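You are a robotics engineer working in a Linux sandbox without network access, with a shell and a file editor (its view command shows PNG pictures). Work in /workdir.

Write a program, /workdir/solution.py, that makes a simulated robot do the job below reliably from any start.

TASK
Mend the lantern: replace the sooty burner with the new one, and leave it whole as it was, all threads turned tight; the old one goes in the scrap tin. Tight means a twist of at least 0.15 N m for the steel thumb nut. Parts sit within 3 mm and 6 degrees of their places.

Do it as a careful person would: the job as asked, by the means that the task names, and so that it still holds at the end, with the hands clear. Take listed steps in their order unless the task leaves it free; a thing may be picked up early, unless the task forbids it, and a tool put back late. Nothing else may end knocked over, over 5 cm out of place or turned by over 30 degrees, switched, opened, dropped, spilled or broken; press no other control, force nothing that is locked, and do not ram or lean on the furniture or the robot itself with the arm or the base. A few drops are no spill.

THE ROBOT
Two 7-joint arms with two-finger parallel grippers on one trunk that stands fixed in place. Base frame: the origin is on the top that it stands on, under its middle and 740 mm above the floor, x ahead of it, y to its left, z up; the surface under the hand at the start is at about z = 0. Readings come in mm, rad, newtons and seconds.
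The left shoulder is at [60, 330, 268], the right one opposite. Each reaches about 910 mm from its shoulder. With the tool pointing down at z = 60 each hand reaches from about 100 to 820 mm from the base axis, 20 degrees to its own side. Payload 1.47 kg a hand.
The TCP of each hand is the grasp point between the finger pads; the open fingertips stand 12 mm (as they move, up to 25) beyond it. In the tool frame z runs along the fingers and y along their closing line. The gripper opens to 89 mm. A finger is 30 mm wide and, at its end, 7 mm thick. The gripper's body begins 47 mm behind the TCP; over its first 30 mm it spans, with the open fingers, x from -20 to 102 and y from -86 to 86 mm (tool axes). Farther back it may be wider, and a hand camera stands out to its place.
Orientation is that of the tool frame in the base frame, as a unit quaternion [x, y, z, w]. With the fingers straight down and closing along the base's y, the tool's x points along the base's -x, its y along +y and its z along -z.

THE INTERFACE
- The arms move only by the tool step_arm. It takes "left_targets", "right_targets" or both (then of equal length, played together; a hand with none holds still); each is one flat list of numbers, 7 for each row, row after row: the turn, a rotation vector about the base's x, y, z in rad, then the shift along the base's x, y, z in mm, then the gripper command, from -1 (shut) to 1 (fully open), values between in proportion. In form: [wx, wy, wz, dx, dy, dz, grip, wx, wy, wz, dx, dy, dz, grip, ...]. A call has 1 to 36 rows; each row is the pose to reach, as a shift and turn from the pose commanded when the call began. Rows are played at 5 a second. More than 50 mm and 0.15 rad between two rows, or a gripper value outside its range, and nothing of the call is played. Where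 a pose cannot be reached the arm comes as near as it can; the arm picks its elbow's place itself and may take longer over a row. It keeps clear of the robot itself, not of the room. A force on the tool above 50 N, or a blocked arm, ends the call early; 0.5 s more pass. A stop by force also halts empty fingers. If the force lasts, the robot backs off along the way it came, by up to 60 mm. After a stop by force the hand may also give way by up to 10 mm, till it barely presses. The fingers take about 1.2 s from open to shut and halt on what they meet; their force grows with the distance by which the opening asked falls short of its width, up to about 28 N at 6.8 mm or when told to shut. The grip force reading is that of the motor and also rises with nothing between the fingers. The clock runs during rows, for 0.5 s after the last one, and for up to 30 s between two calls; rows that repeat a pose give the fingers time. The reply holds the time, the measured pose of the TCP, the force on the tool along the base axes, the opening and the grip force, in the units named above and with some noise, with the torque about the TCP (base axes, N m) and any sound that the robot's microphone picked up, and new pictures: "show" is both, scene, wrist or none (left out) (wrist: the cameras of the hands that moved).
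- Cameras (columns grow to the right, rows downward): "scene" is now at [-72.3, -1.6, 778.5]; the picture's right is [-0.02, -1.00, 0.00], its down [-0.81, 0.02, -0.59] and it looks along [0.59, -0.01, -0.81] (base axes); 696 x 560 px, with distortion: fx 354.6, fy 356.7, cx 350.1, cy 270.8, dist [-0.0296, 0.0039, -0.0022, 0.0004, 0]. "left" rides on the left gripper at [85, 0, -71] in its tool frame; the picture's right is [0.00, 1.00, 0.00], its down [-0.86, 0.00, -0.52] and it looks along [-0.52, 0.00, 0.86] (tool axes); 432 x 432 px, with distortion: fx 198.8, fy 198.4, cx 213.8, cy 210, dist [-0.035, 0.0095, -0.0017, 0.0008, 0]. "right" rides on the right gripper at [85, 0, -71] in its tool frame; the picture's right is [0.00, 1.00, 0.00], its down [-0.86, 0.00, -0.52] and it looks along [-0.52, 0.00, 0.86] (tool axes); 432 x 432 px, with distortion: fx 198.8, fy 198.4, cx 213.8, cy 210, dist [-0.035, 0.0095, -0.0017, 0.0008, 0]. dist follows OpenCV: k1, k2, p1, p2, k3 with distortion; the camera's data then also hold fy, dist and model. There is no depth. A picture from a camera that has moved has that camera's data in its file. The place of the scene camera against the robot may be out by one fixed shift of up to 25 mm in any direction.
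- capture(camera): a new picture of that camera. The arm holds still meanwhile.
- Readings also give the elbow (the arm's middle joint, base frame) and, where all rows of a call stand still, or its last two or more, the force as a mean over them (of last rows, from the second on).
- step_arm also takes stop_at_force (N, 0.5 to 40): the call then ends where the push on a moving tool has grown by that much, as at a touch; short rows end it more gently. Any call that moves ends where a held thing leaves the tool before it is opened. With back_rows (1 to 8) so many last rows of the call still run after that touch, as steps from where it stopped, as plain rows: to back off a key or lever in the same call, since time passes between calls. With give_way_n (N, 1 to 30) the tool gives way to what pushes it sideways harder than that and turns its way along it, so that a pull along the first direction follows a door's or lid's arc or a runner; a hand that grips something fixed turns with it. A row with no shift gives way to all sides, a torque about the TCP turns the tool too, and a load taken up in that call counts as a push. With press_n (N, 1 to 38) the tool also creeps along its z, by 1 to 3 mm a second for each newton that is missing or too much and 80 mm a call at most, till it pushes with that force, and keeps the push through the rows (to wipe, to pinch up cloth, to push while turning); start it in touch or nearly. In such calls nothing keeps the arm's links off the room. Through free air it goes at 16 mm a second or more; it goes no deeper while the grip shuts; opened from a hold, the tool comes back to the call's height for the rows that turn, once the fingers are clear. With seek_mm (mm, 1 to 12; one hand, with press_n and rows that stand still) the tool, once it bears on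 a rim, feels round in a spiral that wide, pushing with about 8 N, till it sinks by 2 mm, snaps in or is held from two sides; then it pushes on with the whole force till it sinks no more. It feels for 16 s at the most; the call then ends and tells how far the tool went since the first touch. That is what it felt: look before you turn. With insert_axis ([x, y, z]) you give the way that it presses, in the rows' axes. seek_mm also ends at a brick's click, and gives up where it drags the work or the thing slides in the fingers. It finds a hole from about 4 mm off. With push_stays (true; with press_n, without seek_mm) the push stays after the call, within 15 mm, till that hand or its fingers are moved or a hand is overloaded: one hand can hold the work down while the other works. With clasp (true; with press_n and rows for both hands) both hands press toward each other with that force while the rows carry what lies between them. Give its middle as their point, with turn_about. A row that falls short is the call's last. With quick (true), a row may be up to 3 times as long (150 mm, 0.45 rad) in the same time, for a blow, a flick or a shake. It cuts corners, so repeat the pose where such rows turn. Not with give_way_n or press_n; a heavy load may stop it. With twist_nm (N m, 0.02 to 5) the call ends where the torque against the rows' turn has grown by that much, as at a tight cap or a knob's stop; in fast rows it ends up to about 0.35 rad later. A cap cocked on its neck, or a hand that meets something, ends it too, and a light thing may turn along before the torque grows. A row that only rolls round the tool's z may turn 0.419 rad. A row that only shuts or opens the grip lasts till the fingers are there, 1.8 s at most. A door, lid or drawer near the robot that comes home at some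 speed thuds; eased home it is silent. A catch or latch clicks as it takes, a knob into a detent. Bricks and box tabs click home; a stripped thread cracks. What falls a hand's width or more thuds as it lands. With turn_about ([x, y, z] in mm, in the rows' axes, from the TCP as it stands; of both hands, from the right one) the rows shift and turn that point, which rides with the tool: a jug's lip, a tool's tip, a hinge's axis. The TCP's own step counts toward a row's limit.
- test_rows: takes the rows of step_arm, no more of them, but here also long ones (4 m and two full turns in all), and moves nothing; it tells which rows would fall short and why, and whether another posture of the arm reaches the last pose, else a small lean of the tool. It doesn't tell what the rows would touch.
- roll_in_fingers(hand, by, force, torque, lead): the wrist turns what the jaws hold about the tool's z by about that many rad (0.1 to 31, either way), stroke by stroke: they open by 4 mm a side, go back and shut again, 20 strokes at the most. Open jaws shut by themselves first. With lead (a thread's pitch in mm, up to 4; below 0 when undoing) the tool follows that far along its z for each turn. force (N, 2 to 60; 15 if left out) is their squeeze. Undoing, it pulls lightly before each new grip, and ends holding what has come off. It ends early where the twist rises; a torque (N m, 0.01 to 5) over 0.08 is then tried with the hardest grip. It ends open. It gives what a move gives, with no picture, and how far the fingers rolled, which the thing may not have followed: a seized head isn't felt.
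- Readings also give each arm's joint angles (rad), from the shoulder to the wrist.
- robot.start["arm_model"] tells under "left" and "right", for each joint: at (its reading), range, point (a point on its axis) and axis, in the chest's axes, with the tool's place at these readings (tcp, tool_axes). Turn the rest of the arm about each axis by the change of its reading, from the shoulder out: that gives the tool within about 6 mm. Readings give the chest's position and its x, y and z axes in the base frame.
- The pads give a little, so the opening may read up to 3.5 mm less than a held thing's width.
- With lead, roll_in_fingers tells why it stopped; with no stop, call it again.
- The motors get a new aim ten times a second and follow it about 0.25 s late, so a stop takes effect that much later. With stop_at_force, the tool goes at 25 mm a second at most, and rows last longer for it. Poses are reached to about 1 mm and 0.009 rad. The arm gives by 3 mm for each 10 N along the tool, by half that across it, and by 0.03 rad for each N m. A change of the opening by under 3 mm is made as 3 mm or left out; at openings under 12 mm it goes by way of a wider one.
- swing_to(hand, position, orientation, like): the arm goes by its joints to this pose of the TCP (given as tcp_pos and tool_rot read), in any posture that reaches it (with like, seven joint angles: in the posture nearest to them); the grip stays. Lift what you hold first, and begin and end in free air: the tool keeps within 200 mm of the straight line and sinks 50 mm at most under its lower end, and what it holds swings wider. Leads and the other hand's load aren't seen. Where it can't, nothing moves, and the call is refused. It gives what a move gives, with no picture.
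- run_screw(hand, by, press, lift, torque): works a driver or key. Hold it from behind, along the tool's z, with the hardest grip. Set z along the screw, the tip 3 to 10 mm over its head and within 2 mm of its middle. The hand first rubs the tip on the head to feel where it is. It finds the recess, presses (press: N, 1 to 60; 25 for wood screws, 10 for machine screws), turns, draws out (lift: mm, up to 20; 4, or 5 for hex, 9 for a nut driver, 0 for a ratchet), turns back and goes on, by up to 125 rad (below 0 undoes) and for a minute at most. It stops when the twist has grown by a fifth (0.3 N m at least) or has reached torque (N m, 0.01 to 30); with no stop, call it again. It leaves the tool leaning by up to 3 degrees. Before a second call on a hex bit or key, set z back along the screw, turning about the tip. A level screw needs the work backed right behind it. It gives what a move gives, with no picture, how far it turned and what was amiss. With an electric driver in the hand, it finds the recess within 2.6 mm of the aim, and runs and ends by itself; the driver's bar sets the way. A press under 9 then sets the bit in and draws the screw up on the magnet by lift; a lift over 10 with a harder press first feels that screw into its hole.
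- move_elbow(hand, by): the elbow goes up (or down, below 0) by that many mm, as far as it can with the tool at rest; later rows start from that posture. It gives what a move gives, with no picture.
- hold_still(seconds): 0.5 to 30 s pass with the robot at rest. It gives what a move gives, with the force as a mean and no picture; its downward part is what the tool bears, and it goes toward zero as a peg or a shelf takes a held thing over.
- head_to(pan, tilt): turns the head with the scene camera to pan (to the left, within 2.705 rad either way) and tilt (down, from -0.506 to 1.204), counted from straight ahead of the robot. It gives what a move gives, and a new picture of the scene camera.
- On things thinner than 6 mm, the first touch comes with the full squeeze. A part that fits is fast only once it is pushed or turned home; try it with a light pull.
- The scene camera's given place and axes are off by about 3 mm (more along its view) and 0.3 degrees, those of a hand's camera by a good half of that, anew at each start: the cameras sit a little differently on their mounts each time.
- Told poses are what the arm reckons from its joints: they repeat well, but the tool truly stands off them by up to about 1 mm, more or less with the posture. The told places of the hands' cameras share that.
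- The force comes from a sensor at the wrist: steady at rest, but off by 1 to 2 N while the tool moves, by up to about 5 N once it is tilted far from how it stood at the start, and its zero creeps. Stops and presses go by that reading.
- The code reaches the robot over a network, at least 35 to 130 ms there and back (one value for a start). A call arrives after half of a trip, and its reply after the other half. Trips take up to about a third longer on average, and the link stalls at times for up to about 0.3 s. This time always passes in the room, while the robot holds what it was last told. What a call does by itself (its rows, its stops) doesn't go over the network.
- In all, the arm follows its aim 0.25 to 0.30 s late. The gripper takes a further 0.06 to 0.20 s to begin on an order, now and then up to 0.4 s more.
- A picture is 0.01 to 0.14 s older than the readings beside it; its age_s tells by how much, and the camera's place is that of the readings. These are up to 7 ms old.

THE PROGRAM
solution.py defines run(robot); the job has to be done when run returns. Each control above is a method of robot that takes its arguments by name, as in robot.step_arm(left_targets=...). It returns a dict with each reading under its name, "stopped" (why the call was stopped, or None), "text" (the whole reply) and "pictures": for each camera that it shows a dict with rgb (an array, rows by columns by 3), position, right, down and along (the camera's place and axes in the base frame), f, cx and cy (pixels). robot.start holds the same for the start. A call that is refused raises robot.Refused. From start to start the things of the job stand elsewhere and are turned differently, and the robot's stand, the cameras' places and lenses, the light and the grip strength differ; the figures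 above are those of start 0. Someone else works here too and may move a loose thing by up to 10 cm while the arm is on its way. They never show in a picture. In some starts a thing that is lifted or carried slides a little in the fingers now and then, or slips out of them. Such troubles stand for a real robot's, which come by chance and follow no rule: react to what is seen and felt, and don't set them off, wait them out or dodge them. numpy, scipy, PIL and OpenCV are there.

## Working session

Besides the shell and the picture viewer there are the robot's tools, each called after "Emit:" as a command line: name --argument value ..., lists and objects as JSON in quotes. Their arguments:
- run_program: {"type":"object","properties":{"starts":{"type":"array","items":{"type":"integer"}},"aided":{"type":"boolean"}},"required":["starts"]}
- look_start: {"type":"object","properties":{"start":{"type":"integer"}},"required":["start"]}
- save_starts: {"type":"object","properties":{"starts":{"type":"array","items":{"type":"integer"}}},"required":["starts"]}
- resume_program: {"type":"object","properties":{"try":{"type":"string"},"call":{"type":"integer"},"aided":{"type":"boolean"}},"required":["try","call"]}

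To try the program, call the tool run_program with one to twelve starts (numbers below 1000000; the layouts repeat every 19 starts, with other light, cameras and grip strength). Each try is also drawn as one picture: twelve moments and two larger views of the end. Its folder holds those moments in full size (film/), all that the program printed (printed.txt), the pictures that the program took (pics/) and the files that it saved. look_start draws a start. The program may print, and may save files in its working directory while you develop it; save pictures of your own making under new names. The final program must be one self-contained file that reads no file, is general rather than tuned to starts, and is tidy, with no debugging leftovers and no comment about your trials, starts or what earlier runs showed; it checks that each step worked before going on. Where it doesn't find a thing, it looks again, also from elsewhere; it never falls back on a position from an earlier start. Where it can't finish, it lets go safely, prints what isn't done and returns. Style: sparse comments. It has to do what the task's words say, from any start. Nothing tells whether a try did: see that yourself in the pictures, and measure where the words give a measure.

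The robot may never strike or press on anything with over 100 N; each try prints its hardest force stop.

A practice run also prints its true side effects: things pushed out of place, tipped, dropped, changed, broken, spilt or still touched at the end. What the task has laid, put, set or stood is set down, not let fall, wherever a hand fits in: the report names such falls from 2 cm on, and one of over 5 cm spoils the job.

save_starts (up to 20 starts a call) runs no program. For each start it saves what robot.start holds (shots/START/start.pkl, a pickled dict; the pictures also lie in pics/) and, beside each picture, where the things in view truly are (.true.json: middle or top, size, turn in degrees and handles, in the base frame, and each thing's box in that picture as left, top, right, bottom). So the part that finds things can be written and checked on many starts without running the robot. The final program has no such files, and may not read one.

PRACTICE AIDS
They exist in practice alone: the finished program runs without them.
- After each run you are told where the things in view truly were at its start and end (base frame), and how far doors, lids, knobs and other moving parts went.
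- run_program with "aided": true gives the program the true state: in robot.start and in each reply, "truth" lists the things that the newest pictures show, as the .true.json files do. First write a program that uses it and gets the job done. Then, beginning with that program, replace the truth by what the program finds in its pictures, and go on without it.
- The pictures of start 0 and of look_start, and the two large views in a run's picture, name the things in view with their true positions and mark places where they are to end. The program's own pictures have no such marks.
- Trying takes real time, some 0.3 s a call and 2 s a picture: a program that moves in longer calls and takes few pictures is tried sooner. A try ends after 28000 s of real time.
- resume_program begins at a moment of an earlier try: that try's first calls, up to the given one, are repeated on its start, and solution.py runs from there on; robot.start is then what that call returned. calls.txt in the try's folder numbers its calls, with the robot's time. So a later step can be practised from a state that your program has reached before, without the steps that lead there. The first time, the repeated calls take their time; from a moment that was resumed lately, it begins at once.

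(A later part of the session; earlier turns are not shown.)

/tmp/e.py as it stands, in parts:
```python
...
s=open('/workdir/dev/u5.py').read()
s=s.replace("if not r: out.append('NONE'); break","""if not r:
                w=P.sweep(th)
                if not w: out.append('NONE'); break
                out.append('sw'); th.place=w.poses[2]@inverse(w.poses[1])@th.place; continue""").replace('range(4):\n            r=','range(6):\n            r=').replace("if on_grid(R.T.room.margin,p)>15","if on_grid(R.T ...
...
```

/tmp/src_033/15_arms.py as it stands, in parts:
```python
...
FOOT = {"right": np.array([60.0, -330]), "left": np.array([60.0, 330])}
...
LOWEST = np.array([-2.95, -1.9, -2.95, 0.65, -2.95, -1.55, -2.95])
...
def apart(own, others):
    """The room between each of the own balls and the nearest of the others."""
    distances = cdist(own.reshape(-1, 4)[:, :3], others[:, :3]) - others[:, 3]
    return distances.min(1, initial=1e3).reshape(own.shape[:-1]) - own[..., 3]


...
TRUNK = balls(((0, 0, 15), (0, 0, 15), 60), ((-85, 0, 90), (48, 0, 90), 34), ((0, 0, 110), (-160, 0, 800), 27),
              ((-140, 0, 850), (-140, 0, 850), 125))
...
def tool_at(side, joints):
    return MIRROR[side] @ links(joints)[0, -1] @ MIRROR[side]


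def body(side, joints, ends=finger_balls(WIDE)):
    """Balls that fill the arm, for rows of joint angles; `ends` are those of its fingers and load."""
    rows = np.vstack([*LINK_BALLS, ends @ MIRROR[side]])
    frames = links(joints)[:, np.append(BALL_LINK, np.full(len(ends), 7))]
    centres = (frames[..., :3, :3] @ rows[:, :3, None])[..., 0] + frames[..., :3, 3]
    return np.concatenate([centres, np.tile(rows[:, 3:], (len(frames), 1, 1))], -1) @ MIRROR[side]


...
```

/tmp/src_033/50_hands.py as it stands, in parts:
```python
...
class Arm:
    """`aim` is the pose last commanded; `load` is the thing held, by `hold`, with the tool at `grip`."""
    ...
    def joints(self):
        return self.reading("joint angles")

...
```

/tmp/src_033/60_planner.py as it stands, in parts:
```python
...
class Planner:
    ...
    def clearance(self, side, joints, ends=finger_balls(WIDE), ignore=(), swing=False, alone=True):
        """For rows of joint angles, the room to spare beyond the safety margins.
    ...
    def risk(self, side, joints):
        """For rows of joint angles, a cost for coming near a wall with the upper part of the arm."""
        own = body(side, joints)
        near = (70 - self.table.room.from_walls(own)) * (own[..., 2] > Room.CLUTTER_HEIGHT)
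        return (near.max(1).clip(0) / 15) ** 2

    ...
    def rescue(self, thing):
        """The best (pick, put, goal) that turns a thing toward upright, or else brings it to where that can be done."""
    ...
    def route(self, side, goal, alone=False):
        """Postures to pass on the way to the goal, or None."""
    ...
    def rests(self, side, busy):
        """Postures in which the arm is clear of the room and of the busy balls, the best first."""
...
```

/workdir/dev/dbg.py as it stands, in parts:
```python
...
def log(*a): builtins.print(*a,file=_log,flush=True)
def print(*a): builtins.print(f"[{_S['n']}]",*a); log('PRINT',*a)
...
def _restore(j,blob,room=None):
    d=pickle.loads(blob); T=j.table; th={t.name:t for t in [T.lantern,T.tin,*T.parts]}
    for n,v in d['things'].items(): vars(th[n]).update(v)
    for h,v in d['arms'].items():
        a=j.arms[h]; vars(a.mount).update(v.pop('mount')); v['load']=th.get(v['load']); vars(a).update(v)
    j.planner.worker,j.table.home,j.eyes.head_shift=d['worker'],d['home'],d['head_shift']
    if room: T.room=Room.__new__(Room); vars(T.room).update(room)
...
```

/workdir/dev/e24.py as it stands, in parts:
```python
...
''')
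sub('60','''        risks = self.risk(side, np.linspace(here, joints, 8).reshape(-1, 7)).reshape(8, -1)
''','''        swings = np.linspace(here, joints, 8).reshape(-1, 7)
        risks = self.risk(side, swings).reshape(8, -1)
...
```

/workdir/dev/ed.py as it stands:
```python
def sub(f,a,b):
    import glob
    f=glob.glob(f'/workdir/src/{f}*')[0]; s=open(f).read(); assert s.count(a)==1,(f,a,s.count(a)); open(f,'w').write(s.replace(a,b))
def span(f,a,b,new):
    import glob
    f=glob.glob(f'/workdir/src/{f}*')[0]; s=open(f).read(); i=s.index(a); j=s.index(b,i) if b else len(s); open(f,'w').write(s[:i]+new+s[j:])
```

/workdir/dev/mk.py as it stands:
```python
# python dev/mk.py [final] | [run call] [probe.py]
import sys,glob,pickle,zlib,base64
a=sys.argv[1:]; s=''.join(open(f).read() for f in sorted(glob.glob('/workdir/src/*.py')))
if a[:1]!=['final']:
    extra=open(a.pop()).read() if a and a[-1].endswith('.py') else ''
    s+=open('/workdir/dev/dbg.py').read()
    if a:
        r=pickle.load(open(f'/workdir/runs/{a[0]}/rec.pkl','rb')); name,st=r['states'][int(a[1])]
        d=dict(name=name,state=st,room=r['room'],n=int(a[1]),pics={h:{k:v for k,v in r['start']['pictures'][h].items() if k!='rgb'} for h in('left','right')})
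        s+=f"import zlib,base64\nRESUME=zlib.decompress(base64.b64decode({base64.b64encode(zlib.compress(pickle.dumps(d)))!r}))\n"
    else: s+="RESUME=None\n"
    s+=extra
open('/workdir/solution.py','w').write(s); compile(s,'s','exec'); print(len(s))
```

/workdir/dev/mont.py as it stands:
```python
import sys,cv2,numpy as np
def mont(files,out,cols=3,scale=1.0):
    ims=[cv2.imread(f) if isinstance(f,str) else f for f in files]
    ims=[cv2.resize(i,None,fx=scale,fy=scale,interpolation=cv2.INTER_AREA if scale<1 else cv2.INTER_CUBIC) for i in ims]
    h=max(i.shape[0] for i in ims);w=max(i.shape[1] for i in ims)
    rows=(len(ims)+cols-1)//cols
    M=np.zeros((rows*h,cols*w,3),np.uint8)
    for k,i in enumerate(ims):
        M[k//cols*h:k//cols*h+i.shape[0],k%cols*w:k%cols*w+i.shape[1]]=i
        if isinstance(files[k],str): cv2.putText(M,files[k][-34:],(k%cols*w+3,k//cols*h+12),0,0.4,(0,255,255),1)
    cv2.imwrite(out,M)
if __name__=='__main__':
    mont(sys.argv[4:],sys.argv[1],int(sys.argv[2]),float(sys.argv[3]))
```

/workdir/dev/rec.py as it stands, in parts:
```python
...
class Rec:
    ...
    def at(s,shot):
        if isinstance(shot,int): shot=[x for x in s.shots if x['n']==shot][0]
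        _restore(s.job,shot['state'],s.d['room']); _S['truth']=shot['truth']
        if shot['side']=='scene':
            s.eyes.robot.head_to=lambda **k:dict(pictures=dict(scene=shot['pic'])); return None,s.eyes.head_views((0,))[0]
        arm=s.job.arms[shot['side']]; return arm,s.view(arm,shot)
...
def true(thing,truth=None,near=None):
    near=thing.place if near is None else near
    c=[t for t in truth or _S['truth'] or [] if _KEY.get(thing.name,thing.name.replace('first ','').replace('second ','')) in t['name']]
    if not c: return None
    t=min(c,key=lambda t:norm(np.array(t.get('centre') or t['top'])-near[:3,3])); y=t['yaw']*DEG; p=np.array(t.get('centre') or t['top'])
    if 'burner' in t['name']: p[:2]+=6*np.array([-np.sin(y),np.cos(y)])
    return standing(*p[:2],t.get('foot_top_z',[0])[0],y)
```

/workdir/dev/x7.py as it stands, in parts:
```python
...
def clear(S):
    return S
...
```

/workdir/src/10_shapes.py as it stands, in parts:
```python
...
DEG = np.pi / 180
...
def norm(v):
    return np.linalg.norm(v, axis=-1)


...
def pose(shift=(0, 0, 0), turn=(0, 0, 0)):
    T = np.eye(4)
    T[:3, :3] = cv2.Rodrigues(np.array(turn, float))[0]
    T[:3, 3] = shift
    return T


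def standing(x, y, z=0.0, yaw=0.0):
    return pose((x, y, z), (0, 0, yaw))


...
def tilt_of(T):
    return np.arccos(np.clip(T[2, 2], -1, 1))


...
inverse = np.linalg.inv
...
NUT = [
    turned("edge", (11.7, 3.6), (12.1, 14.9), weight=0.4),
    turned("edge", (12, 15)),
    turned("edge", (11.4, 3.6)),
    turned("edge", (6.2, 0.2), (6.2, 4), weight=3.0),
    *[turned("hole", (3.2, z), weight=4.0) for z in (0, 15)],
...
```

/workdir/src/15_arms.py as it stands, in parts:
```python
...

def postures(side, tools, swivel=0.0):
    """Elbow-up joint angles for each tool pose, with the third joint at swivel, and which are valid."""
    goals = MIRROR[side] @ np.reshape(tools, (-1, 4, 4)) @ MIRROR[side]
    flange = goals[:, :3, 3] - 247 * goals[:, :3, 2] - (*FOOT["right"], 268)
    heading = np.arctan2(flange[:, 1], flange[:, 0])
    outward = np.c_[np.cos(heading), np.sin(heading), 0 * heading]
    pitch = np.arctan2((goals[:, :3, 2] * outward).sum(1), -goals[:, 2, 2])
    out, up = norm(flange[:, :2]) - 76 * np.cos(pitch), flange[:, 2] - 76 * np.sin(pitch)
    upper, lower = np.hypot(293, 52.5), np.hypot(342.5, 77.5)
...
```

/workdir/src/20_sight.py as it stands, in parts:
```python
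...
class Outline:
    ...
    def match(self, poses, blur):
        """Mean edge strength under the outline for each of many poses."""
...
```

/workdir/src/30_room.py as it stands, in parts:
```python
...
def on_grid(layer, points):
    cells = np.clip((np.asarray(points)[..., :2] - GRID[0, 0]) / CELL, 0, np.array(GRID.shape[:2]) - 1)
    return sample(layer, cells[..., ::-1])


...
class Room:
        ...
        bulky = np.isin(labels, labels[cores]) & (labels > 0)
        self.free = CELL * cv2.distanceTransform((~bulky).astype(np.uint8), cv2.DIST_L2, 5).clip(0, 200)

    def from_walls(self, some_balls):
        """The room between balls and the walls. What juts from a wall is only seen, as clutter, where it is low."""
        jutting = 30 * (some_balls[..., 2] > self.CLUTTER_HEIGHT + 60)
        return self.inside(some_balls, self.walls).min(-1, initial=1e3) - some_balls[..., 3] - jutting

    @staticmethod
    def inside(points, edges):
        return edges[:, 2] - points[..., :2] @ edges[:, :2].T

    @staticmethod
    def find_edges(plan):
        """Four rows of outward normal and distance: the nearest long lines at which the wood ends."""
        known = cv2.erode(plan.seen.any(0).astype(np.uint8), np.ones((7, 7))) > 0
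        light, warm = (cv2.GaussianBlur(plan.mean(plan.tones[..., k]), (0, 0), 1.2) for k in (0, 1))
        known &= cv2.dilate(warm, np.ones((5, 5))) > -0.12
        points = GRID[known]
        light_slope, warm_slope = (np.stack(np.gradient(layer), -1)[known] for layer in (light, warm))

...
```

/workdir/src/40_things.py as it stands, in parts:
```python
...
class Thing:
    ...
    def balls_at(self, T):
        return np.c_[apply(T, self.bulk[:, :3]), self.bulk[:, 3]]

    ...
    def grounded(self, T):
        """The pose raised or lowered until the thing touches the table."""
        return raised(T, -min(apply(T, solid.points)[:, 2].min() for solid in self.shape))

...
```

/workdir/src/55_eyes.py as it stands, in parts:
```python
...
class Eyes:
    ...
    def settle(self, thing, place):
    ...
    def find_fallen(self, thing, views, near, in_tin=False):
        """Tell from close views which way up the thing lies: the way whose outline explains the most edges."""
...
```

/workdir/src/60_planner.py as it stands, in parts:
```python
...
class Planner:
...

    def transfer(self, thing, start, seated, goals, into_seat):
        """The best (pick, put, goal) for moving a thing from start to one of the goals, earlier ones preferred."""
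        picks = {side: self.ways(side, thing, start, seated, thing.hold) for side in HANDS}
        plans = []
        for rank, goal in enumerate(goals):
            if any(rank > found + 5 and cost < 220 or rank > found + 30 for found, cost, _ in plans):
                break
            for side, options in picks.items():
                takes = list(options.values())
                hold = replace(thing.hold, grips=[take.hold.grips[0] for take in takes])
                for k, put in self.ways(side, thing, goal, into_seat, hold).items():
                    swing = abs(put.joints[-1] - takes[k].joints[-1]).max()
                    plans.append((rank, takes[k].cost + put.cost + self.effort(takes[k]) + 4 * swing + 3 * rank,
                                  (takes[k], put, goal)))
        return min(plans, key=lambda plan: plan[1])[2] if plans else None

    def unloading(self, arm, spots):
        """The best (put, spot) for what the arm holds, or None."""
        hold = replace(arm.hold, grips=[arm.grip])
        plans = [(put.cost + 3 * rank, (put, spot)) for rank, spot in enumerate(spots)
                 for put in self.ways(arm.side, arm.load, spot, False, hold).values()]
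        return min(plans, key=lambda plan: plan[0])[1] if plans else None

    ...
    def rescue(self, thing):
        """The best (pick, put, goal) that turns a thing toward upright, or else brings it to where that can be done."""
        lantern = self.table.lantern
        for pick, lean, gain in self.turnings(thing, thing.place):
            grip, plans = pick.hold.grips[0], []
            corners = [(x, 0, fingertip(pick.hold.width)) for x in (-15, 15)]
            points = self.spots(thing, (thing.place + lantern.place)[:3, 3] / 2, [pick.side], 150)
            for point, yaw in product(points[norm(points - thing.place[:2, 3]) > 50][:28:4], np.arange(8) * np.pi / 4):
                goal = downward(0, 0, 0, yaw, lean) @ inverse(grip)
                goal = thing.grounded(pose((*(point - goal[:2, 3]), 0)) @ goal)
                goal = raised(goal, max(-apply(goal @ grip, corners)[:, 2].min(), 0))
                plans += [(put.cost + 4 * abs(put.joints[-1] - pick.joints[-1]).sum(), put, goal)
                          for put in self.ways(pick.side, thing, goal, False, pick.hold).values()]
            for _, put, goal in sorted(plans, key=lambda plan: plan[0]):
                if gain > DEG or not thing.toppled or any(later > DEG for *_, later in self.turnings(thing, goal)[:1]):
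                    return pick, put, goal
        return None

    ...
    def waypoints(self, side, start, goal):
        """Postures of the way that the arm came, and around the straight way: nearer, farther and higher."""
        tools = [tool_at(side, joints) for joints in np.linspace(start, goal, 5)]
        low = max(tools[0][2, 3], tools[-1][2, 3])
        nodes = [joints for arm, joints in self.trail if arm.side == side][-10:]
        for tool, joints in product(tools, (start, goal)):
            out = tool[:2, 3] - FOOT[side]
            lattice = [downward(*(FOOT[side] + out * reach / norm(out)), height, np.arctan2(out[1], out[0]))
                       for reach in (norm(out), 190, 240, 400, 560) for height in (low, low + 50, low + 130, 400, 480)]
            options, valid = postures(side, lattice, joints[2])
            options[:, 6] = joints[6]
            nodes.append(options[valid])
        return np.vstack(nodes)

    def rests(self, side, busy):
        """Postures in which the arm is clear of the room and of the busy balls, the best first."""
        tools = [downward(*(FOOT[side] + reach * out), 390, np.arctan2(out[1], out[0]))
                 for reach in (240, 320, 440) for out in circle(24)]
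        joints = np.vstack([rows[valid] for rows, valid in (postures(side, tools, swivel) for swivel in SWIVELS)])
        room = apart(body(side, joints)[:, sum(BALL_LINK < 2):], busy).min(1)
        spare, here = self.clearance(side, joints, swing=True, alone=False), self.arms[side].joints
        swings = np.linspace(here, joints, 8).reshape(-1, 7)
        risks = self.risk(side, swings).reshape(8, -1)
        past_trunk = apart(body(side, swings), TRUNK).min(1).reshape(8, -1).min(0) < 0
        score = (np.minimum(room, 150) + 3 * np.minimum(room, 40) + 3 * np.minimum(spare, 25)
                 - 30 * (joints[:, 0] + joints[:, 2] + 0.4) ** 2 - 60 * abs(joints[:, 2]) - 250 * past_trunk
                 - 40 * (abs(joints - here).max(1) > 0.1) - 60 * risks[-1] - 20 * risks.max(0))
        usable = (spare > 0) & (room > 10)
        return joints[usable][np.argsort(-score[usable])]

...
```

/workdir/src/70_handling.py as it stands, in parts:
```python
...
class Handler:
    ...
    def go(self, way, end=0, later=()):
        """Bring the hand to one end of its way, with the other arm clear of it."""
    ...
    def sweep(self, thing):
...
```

```bash
cd /workdir/dev; cat u5.py; cat > y3.py <<'EOF'
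from x6 import *
R=Rec('033_start243'); P=R.job.planner
def setq(arm,q):
    T=tool_at(arm.side,q); arm.reply=dict(arm.reply,**{arm.side+'_joint angles':q,arm.side+'_tcp_pos':T[:3,3],arm.side+'_tool_rot':Rotation.from_matrix(T[:3,:3]).as_quat()})
for l in open('/workdir/runs/033_start243/log.txt'):
    if ' capture ' in l: n=int(l.split()[0]); 
    m=re.match(r'  FALLEN (.*burner) True .*?\) (\d)',l)
    if m:
        ns=[s['n'] for s in R.shots if s['n']<=n][-int(m[2]):]; V=[R.at(k)[1] for k in ns]; th=[t for t in R.T.parts if t.name==m[1]][0]
        R.eyes.find_fallen(th,V,true(th)[:2,3]); pl=P.rescue(th)
        if not pl: print(n,'none'); continue
        pick,put,goal=pl; arm=R.job.arms[pick.side]; t=time.time(); r0=P.route(pick.side,pick.joints[0],True)
        setq(arm,pick.joints[-1]); arm.load,arm.hold,arm.grip=th,pick.hold,pick.hold.grips[0]; arm.reply[arm.side+'_gripper_width']=57
        r=P.route(pick.side,put.joints[-1],True); print(n,pick.joints[-1],put.joints[-1],r0 and len(r0),r and len(r),round(time.time()-t,1),P.clearance(pick.side,put.joints[-1],arm.ends,[th],True))
EOF
python y3.py
```

```text
from rec import *
from rec import _restore
rng=np.random.default_rng(int(sys.argv[2]))
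for run in sorted(glob.glob('/workdir/runs/027*'))[:11]:
    R=Rec(run.split('/')[-1]); P=R.job.planner
    for rep in range(4):
        key={'n':('take off the hood','fit the first thumb nut'),'b':('fit the new burner',)*2,'h':('take off the globe',)*2}[sys.argv[1]][rep%2]
        st=[s for n,s in R.d['states'].values() if n==key]
        if not st: continue
        _restore(R.job,st[0],R.d['room']); th={'n':R.T.nuts[0],'b':R.T.new,'h':R.T.hood}[sys.argv[1]]
        tilt,spin=th.rests[rng.choice([1,1,1,2] if th.shape is NUT else [1,2])]
        while 1:
            d=66+th.radius+(0 if rep==0 else rng.exponential(110 if th.shape is NUT else 60)); a=rng.uniform(0,7); p=R.T.lantern.place[:2,3]+d*np.array([np.cos(a),np.sin(a)])
            B=np.vstack([o.balls_at(o.place) for o in R.T.things if o is not th and o not in R.T.assembly])
            if on_grid(R.T.room.free,p)>th.radius-8 and on_grid(R.T.room.margin,p)>15 and apart(np.array([[*p,12,th.radius]]),B)[0]>0 and min(norm(p-f) for f in [*FOOT.values(),(0,0)])>90: break
        R.eyes.settle(th,th.grounded(standing(*p,0,rng.uniform(0,7))@pose(turn=(tilt*DEG,0,0))@standing(0,0,0,spin*DEG)@pose(-th.bulk[0,:3])))
        t=time.time(); out=[]
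        for k in range(6):
            r=P.rescue(th)
            if not r:
                w=P.sweep(th)
                if not w: out.append('NONE'); break
                out.append('sw'); th.place=w.poses[2]@inverse(w.poses[1])@th.place; continue
            out.append(f"{r[0].side[0]}{180-tilt_of(r[0].poses[1])/DEG:.0f}>{180-tilt_of(r[1].poses[1])/DEG:.0f}:t{tilt_of(r[2])/DEG:.0f}")
            if tilt_of(r[2])<65*DEG: break
            R.eyes.settle(th,r[2])
        print(run[-3:],tilt,p.round(),'d',round(d),'edge',round(float(on_grid(R.T.room.margin,p))),'free',round(float(on_grid(R.T.room.free,p))),*out,round(time.time()-t),flush=True)
482 [0.42 0.47 0.   1.96 0.54 0.55 1.81] [ 0.71  0.05  0.    2.46 -0.03  0.98 -0.05] 2 2 0.9 [67.84]
524 [ 1.15  0.62  0.    1.72 -0.59  1.3  -0.67] [ 1.38  0.61  0.    2.81  1.24 -1.12  0.3 ] 2 None 1.3 [36.07]
569 [0.9  0.32 0.   2.13 0.   0.7  2.22] [0.86 0.01 0.   2.56 0.   0.58 2.43] 1 1 0.0 [70.58]
605 [ 0.98 -0.09  0.    2.74 -1.18  0.47 -1.08] [ 0.94  0.65  0.    2.47  0.15 -1.03 -0.  ] 1 2 0.5 [19.]
659 [ 0.99 -0.09  0.    2.73 -1.17  0.48 -1.07] [ 0.94  0.65  0.    2.47  0.15 -1.03 -0.  ] 1 2 0.5 [19.09]
702 [ 1.18  0.38  0.    2.1  -0.57  1.2  -0.55] [ 1.04  0.64  0.    2.54  0.25 -1.09  0.01] 2 2 1.0 [45.37]
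771 [ 0.77  0.21  0.    2.32  0.    0.61 -1.07] [ 0.94 -0.21  0.    2.83  0.    0.52 -0.63] 1 1 0.0 [59.83]
835 [ 1.48  0.25  0.    2.23  0.    0.66 -0.06] [1.1  0.22 0.   2.28 0.   0.65 0.31] 1 1 0.0 [53.46]
881 [ 1.35  0.21  0.    2.44 -0.78  1.18  2.69] [ 0.78  0.12  0.    2.42 -0.01  1.3  -0.01] 2 1 0.5 [50.95]
929 [ 1.34  0.21  0.    2.44 -0.79  1.18  2.69] [ 0.78  0.12  0.    2.42 -0.01  1.3  -0.01] 2 2 1.0 [50.95]
```

```bash
cd /workdir/dev; python - <<'EOF'
from ed import *
sub('60','''        for tool, joints in product(tools, (start, goal)):''','''        nodes += [joints - (0, shoulder, 0, elbow, 0, 0, 0) for joints in (start, goal)
                  for shoulder, elbow in ((0.2, 0), (0.5, 0), (0.3, 0.4), (0, 0.5)) if joints[3] - elbow > LOWEST[3]]
        for tool, joints in product(tools, (start, goal)):''')
EOF
cat > u6.py <<'EOF'
from rec import *
from rec import _restore
rng=np.random.default_rng(int(sys.argv[2]))
def setq(arm,q):
    T=tool_at(arm.side,q); arm.reply=dict(arm.reply,**{arm.side+'_joint angles':q,arm.side+'_tcp_pos':T[:3,3],arm.side+'_tool_rot':Rotation.from_matrix(T[:3,:3]).as_quat()}); arm.aim=T
Arm.swing=lambda a,q:setq(a,q); Arm.glide=lambda *a,**k:True
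for run in sorted(glob.glob('/workdir/runs/032*'))[int(sys.argv[3]):int(sys.argv[4])]:
    R=Rec(run.split('/')[-1]); P=R.job.planner; H=R.job.handler
    for kind in sys.argv[1]:
        key={'n':'take off the hood','b':'fit the new burner','h':'take off the globe','g':'fit the globe'}[kind]
        st=[s for n,s in R.d['states'].values() if n==key]
        if not st: continue
        _restore(R.job,st[0],R.d['room']); th={'n':R.T.nuts[0],'b':R.T.new,'h':R.T.hood,'g':R.T.globe}[kind]; P.dead_ends.clear(); P.trail.clear()
        tilt,spin=th.rests[rng.choice([1,1,1,2] if th.shape is NUT else [1] if kind=='g' else [1,2])]
        while 1:
            d=66+th.radius+rng.exponential(110 if th.shape is NUT else 60); a=rng.uniform(0,7); p=R.T.lantern.place[:2,3]+d*np.array([np.cos(a),np.sin(a)])
            B=np.vstack([o.balls_at(o.place) for o in R.T.things if o is not th and o not in R.T.assembly])
            if on_grid(R.T.room.free,p)>th.radius-8 and on_grid(R.T.room.margin,p)>15 and apart(np.array([[*p,12,th.radius]]),B)[0]>0 and min(norm(p-f) for f in [*FOOT.values(),(0,0)])>90: break
        R.eyes.settle(th,th.grounded(standing(*p,0,rng.uniform(0,7))@pose(turn=(tilt*DEG,0,0))@standing(0,0,0,spin*DEG)@pose(-th.bulk[0,:3])))
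        t=time.time(); out=[]
        for k in range(6):
            r=P.rescue(th)
            try:
              if not r:
                w=P.sweep(th)
                if not w: out.append('NONE'); break
                out.append('sw'); a=H.go(w); setq(a,w.joints[-1]); th.place=w.poses[3]@inverse(w.poses[1])@th.place; continue
              out.append(f"{r[0].side[0]}{180-tilt_of(r[0].poses[1])/DEG:.0f}>{180-tilt_of(r[1].poses[1])/DEG:.0f}:t{tilt_of(r[2])/DEG:.0f}j{r[1].joints[1,5]:.1f}")
              a=H.go(r[0],0,r[1].joints); setq(a,r[0].joints[-1]); a.load,a.hold,a.grip=th,r[0].hold,r[0].hold.grips[0]; a.reply[a.side+'_gripper_width']=a.hold.width
              try: H.go(r[1],-1); setq(a,r[1].joints[0])
              finally: a.load=None
            except Trouble: out.append('NOWAY'); continue
            if tilt_of(r[2])<65*DEG: break
            R.eyes.settle(th,r[2])
        print(run[-3:],kind,tilt,p.round(),'d',round(d),*out,round(time.time()-t),flush=True)
EOF
(timeout 570 python u6.py nbhg 1 0 6 > /tmp/ua.txt 2>&1 &); timeout 570 python u6.py nbhg 2 6 12 > /tmp/ub.txt 2>&1; sleep 5; cat /tmp/ua.txt /tmp/ub.txt
```

```text
230 n 90 [728. 164.] d 112 l0>0:t90j0.8 l20>60:t10j-1.0 8
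230 b 139 [713.  77.] d 102 sw r50>50:t139j1.0 NOWAY r50>50:t139j1.0 NOWAY r50>50:t139j1.0 NOWAY r50>50:t139j1.0 NOWAY r50>50:t139j1.0 NOWAY 118
230 h 100 [676.  40.] d 100 sw l40>60:t0j1.0 11
230 g 103.5 [708.  43.] d 118 l20>20:t104j0.9 l20>60:t23j1.5 5
243 n 90 [442. 119.] d 164 r20>20:t90j0.5 r20>60:t10j1.3 9
253 n 180 [ 531. -386.] d 102 r20>60:t100j1.0 r20>0:t99j0.6 r20>60:t19j1.6 11
253 b 139 [ 510. -485.] d 168 r50>50:t139j1.1 r40>60:t39j-1.0 6
253 h 100 [ 432. -457.] d 128 r0>0:t100j0.7 r30>60:t10j-0.8 6
253 g 103.5 [ 321. -316.] d 125 l0>0:t104j0.6 r30>60:t14j-0.8 9
254 n 90 [ 346. -278.] d 127 l0>0:t90j0.9 r30>60:t0j1.6 9
254 b 139 [ 290. -198.] d 100 sw l20>20:t139j0.3 l30>60:t49j1.7 12
254 h 100 [265.  -5.] d 190 l20>20:t100j0.1 l40>60:t0j-1.1 5
254 g 103.5 [ 404. -317.] d 162 l20>20:t104j0.2 l20>60:t24j-0.8 7
256 n 90 [ 431. -203.] d 102 l0>0:t90j0.9 l30>60:t0j-1.1 5
256 h 100 [ 301. -340.] d 149 l0>0:t100j0.8 l40>60:t0j-0.8 8
258 n 90 [495.  43.] d 195 r30>60:t0j1.5 3
258 b 139 [217. 178.] d 123 r0>0:t139j0.9 r40>60:t39j1.5 12
258 h 100 [415. 122.] d 114 r20>20:t100j0.9 r40>60:t0j-1.2 3
258 g 103.5 [ 68. 206.] d 264 sw sw l0>0:t104j0.4 r20>60:t23j-0.8 NOWAY r20>60:t23j1.4 NOWAY r20>60:t23j1.2 48
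259 n 90 [ 344. -140.] d 116 l20>60:t10j1.0 7
264 n 90 [413. -12.] d 114 l20>60:t10j-1.0 4
264 b 139 [ 509. -103.] d 131 l0>0:t139j0.6 l40>60:t39j-1.2 7
264 h 100 [ 117. -196.] d 273 l30>60:t10j-0.9 4
264 g 103.5 [ 113. -442.] d 417 NONE 0
```

```bash
cd /workdir; tail -n +6 /tmp/ua.txt; sed -i 's/^SEED=0; TMAX=1700.*/SEED=1; TMAX=1500; PROB={"globe":0.6}/' dev/q2.py; cd dev; timeout 300 python fake.py 10 | cut -c1-200; cd ..; python dev/mk.py dev/q2.py; rm -rf /tmp/src_034; cp -r src /tmp/src_034
```

```text
243 b 139 [188. -57.] d 162 l30>60:t49j-1.2 NOWAY l30>60:t49j-0.9 NOWAY l30>60:t49j-1.4 NOWAY l30>60:t49j-1.2 NOWAY l30>60:t49j-0.9 NOWAY l30>60:t49j-1.4 NOWAY 91
10 fir:r sec:r hoo:r glo:r soo:r new:r glo:r hoo:r fir:r sec:r The lantern is mended.
    calls 411 swings 45 pics 43 t 683 cpu 31 [  5.  -1. -14.]
109660
```

```bash
cd /workdir/dev; cat /tmp/ua.txt | tail -n +7; pkill -f u6.py; sed 's/except Trouble: out.append(.NOWAY.); continue/except Trouble:\n              a=R.job.arms[r[0].side]; o=R.job.arms[OTHER[a.side]]; print("NOWAY",a.side,a.joints,"pick",r[0].joints[0],"put",r[1].joints[-1],"other",o.joints,"dead",fmt(P.dead_ends[-1][1]),fmt(r[0].poses[0]),[(P.clearance(a.side,q,a.ends,[],True,al),P.route(a.side,q,al) is not None) for q in (r[0].joints[0],r[1].joints[-1]) for al in (True,False)],flush=True); break/' u6.py > u7.py; timeout 400 python u7.py nbhg 1 0 2
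```

```text
243 h 100 [ 422. -221.] d 220 l0>0:t100j0.5 NOWAY l0>0:t100j0.6 NOWAY l0>0:t100j0.5 NOWAY l0>0:t100j0.6 NOWAY l0>0:t100j0.6 NOWAY l0>0:t100j0.8 NOWAY 204
243 g 103.5 [426. 157.] d 190 sw NONE 7
244 n 90 [559. -10.] d 104 l30>60:t0j-1.2 5
244 b 139 [709. 104.] d 114 sw sw sw NONE 7
230 n 90 [728. 164.] d 112 l0>0:t90j0.8 l20>60:t10j-1.0 8
NOWAY right [-0.39 -0.94  0.45  2.18  0.37  1.82 -0.55] pick [ 0.62  1.16 -0.45  1.03  1.53  0.92 -1.75] put [ 0.61  0.03  0.    2.7   1.1   1.01 -2.65] other [ 0.   -0.11  0.    1.7   0.    1.55 -0.  ] dead (749.5 62.2 62.0 y74.1 t130.0) (749.5 62.2 62.0 y74.1 t130.0) [(array([2.09]), False), (array([2.09]), False), (array([33.35]), True), (array([33.35]), True)]
230 b 139 [713.  77.] d 102 sw r50>50:t139j1.0 42
230 h 100 [676.  40.] d 100 sw l40>60:t0j1.0 14
230 g 103.5 [708.  43.] d 118 l20>20:t104j0.9 l20>60:t23j1.5 7
243 n 90 [442. 119.] d 164 r20>20:t90j0.5 r20>60:t10j1.3 11
NOWAY left [1.19 0.43 0.   1.93 0.11 1.29 0.15] pick [1.18 0.49 0.   1.82 0.1  1.34 0.15] put [ 2.45  0.61  0.    2.6   0.09 -1.11  0.01] other [ 0.52 -0.11  0.    1.7   0.    1.55  0.  ] dead (-322.4 -17.4 73.4 y-135.0 t120.0) (203.6 -80.3 74.8 y-56.7 t150.0) [(array([8.18]), True), (array([8.18]), True), (array([34.83]), False), (array([34.83]), False)]
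243 b 139 [188. -57.] d 162 l30>60:t49j-1.2 27
NOWAY left [0.99 0.75 0.   1.42 0.   0.98 0.07] pick [0.99 0.73 0.   1.41 0.   1.   0.07] put [ 2.36  0.19  0.    2.3   0.    0.65 -0.  ] other [ 2.62 -0.77  0.    2.21  0.    1.7   0.  ] dead (-259.6 10.4 72.2 y-135.0 t180.0) (410.7 -206.3 84.2 y-52.9 t180.0) [(array([2.77]), True), (array([2.77]), True), (array([39.68]), False), (array([39.68]), False)]
243 h 100 [ 422. -221.] d 220 l0>0:t100j0.5 44
243 g 103.5 [426. 157.] d 190 sw NONE 7
```

```bash
cd /workdir/dev; python - <<'EOF'
from ed import *
sub('15','''def postures(''','''def past_trunk(side, start, goals):
    """For each goal posture, whether the trunk bars the straight swing to it."""
    swings = np.linspace(start, np.atleast_2d(goals), 8).reshape(-1, 7)
    return apart(body(side, swings), TRUNK).min(1).reshape(8, -1).min(0) < 0


def postures(''')
sub('60','''        swings = np.linspace(here, joints, 8).reshape(-1, 7)
        risks = self.risk(side, swings).reshape(8, -1)
        past_trunk = apart(body(side, swings), TRUNK).min(1).reshape(8, -1).min(0) < 0
''','''        risks = self.risk(side, np.linspace(here, joints, 8).reshape(-1, 7)).reshape(8, -1)
''')
sub('60','''- 60 * abs(joints[:, 2]) - 250 * past_trunk
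                 - 40 * (abs(joints - here).max(1) > 0.1) - 60 * risks[-1] - 20 * risks.max(0))''','''- 60 * abs(joints[:, 2])
                 - 250 * past_trunk(side, here, joints) - 40 * (abs(joints - here).max(1) > 0.1)
                 - 60 * risks[-1] - 20 * risks.max(0))''')
sub('60','''                plans += [(put.cost + 4 * abs(put.joints[-1] - pick.joints[-1]).sum(), put, goal)
''','''                plans += [(put.cost + self.carrying(pick.joints[-1], put), put, goal)
''')
sub('60','''    def transfer(self''','''    @staticmethod
    def carrying(start, put):
        return 4 * abs(put.joints[-1] - start).sum() + 250 * past_trunk(put.side, start, put.joints[-1])[0]

    def transfer(self''')
sub('60','''        plans = [(put.cost + 3 * rank, (put, spot)) for rank, spot in enumerate(spots)
''','''        plans = [(put.cost + self.carrying(arm.joints, put) + 3 * rank, (put, spot)) for rank, spot in enumerate(spots)
''')
EOF
timeout 200 python u6.py nbhg 1 0 2 | tail -4; cd ..; python dev/mk.py dev/q2.py; rm -rf /tmp/src_034; cp -r src /tmp/src_034
```

```text
230 b 139 [713.  77.] d 102 sw r50>50:t139j1.0 NOWAY r50>50:t139j1.0 NOWAY r50>50:t139j1.0 NOWAY r50>50:t139j1.0 NOWAY r50>50:t139j1.0 NOWAY 141
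230 h 100 [676.  40.] d 100 sw l40>60:t0j1.0 15
230 g 103.5 [708.  43.] d 118 l20>20:t104j0.9 l20>60:t23j1.5 7
243 n 90 [442. 119.] d 164 r20>20:t90j0.5 r20>60:t10j1.3 11
110033
```

```bash
cd /workdir && ls && wc -l src/* && cat dev/q2.py
```

```text
dev
pics
runs
shots
solution.py
src
start0
   195 src/10_shapes.py
   118 src/15_arms.py
   234 src/20_sight.py
   117 src/30_room.py
   152 src/40_things.py
   105 src/50_hands.py
   185 src/55_eyes.py
   384 src/60_planner.py
   388 src/70_handling.py
   185 src/80_job.py
  2063 total
class _TimeUp(Exception): pass
def probe(job):
    H=job.handler; T=job.table; rng=np.random.default_rng(int(job.eyes.robot.start['pictures']['left']['rgb'].sum()%100000)+SEED)
    st=dict(k=None,step=None,done=set())
    lift=H.lift
    def lift2(arm,thing,hold):
        st['k']=None
        if st['step'] not in st['done']:
            st['done'].add(st['step'])
            if rng.random()<PROB.get(thing.name,0.6): st['k']=int(rng.integers(1,8))
        arm.set_opening(SHUT); lift(arm,thing,hold)
    H.lift=lift2
    def due(arm):
        if not arm.load or st['k'] is None: return False
        st['k']-=1
        if st['k']>=0: return False
        st['k']=None; return True
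    def slip(arm):
        log('SLIP',arm.load.name,fmt(arm.load.place)); w=arm.width+12; a=arm.aim
        b=pose((*rng.uniform(-1,1,2),0))@a
        play(arm,[(b,w),(b,w),(b,w),(b,w)]); play(arm,[(b,SHUT)])
    play,swing=Arm.play,Arm.swing
    def play2(arm,steps,**stop):
        if due(arm):
            n=int(rng.integers(0,len(steps)))
            if n and not play(arm,steps[:n],**stop): return False
            slip(arm); steps=steps[n:]
        return play(arm,steps,**stop)
    def swing2(arm,joints):
        if due(arm):
            swing(arm,arm.joints+rng.random()*(joints-arm.joints)); slip(arm)
        return swing(arm,joints)
    Arm.play,Arm.swing=play2,swing2
    succ=job.succeeds
    def succ2(name,*s):
        st['step']=name
        if _S['t']>TMAX: raise _TimeUp()
        return succ(name,*s)
    job.succeeds=succ2
    steps=job.steps(); job.steps=lambda:[s for s in steps if not(s[0].startswith('fit') and 'nut' in s[0]) and not s[0].startswith('stand')]
    job.work()
SEED=1; TMAX=1500; PROB={"globe":0.6}
```

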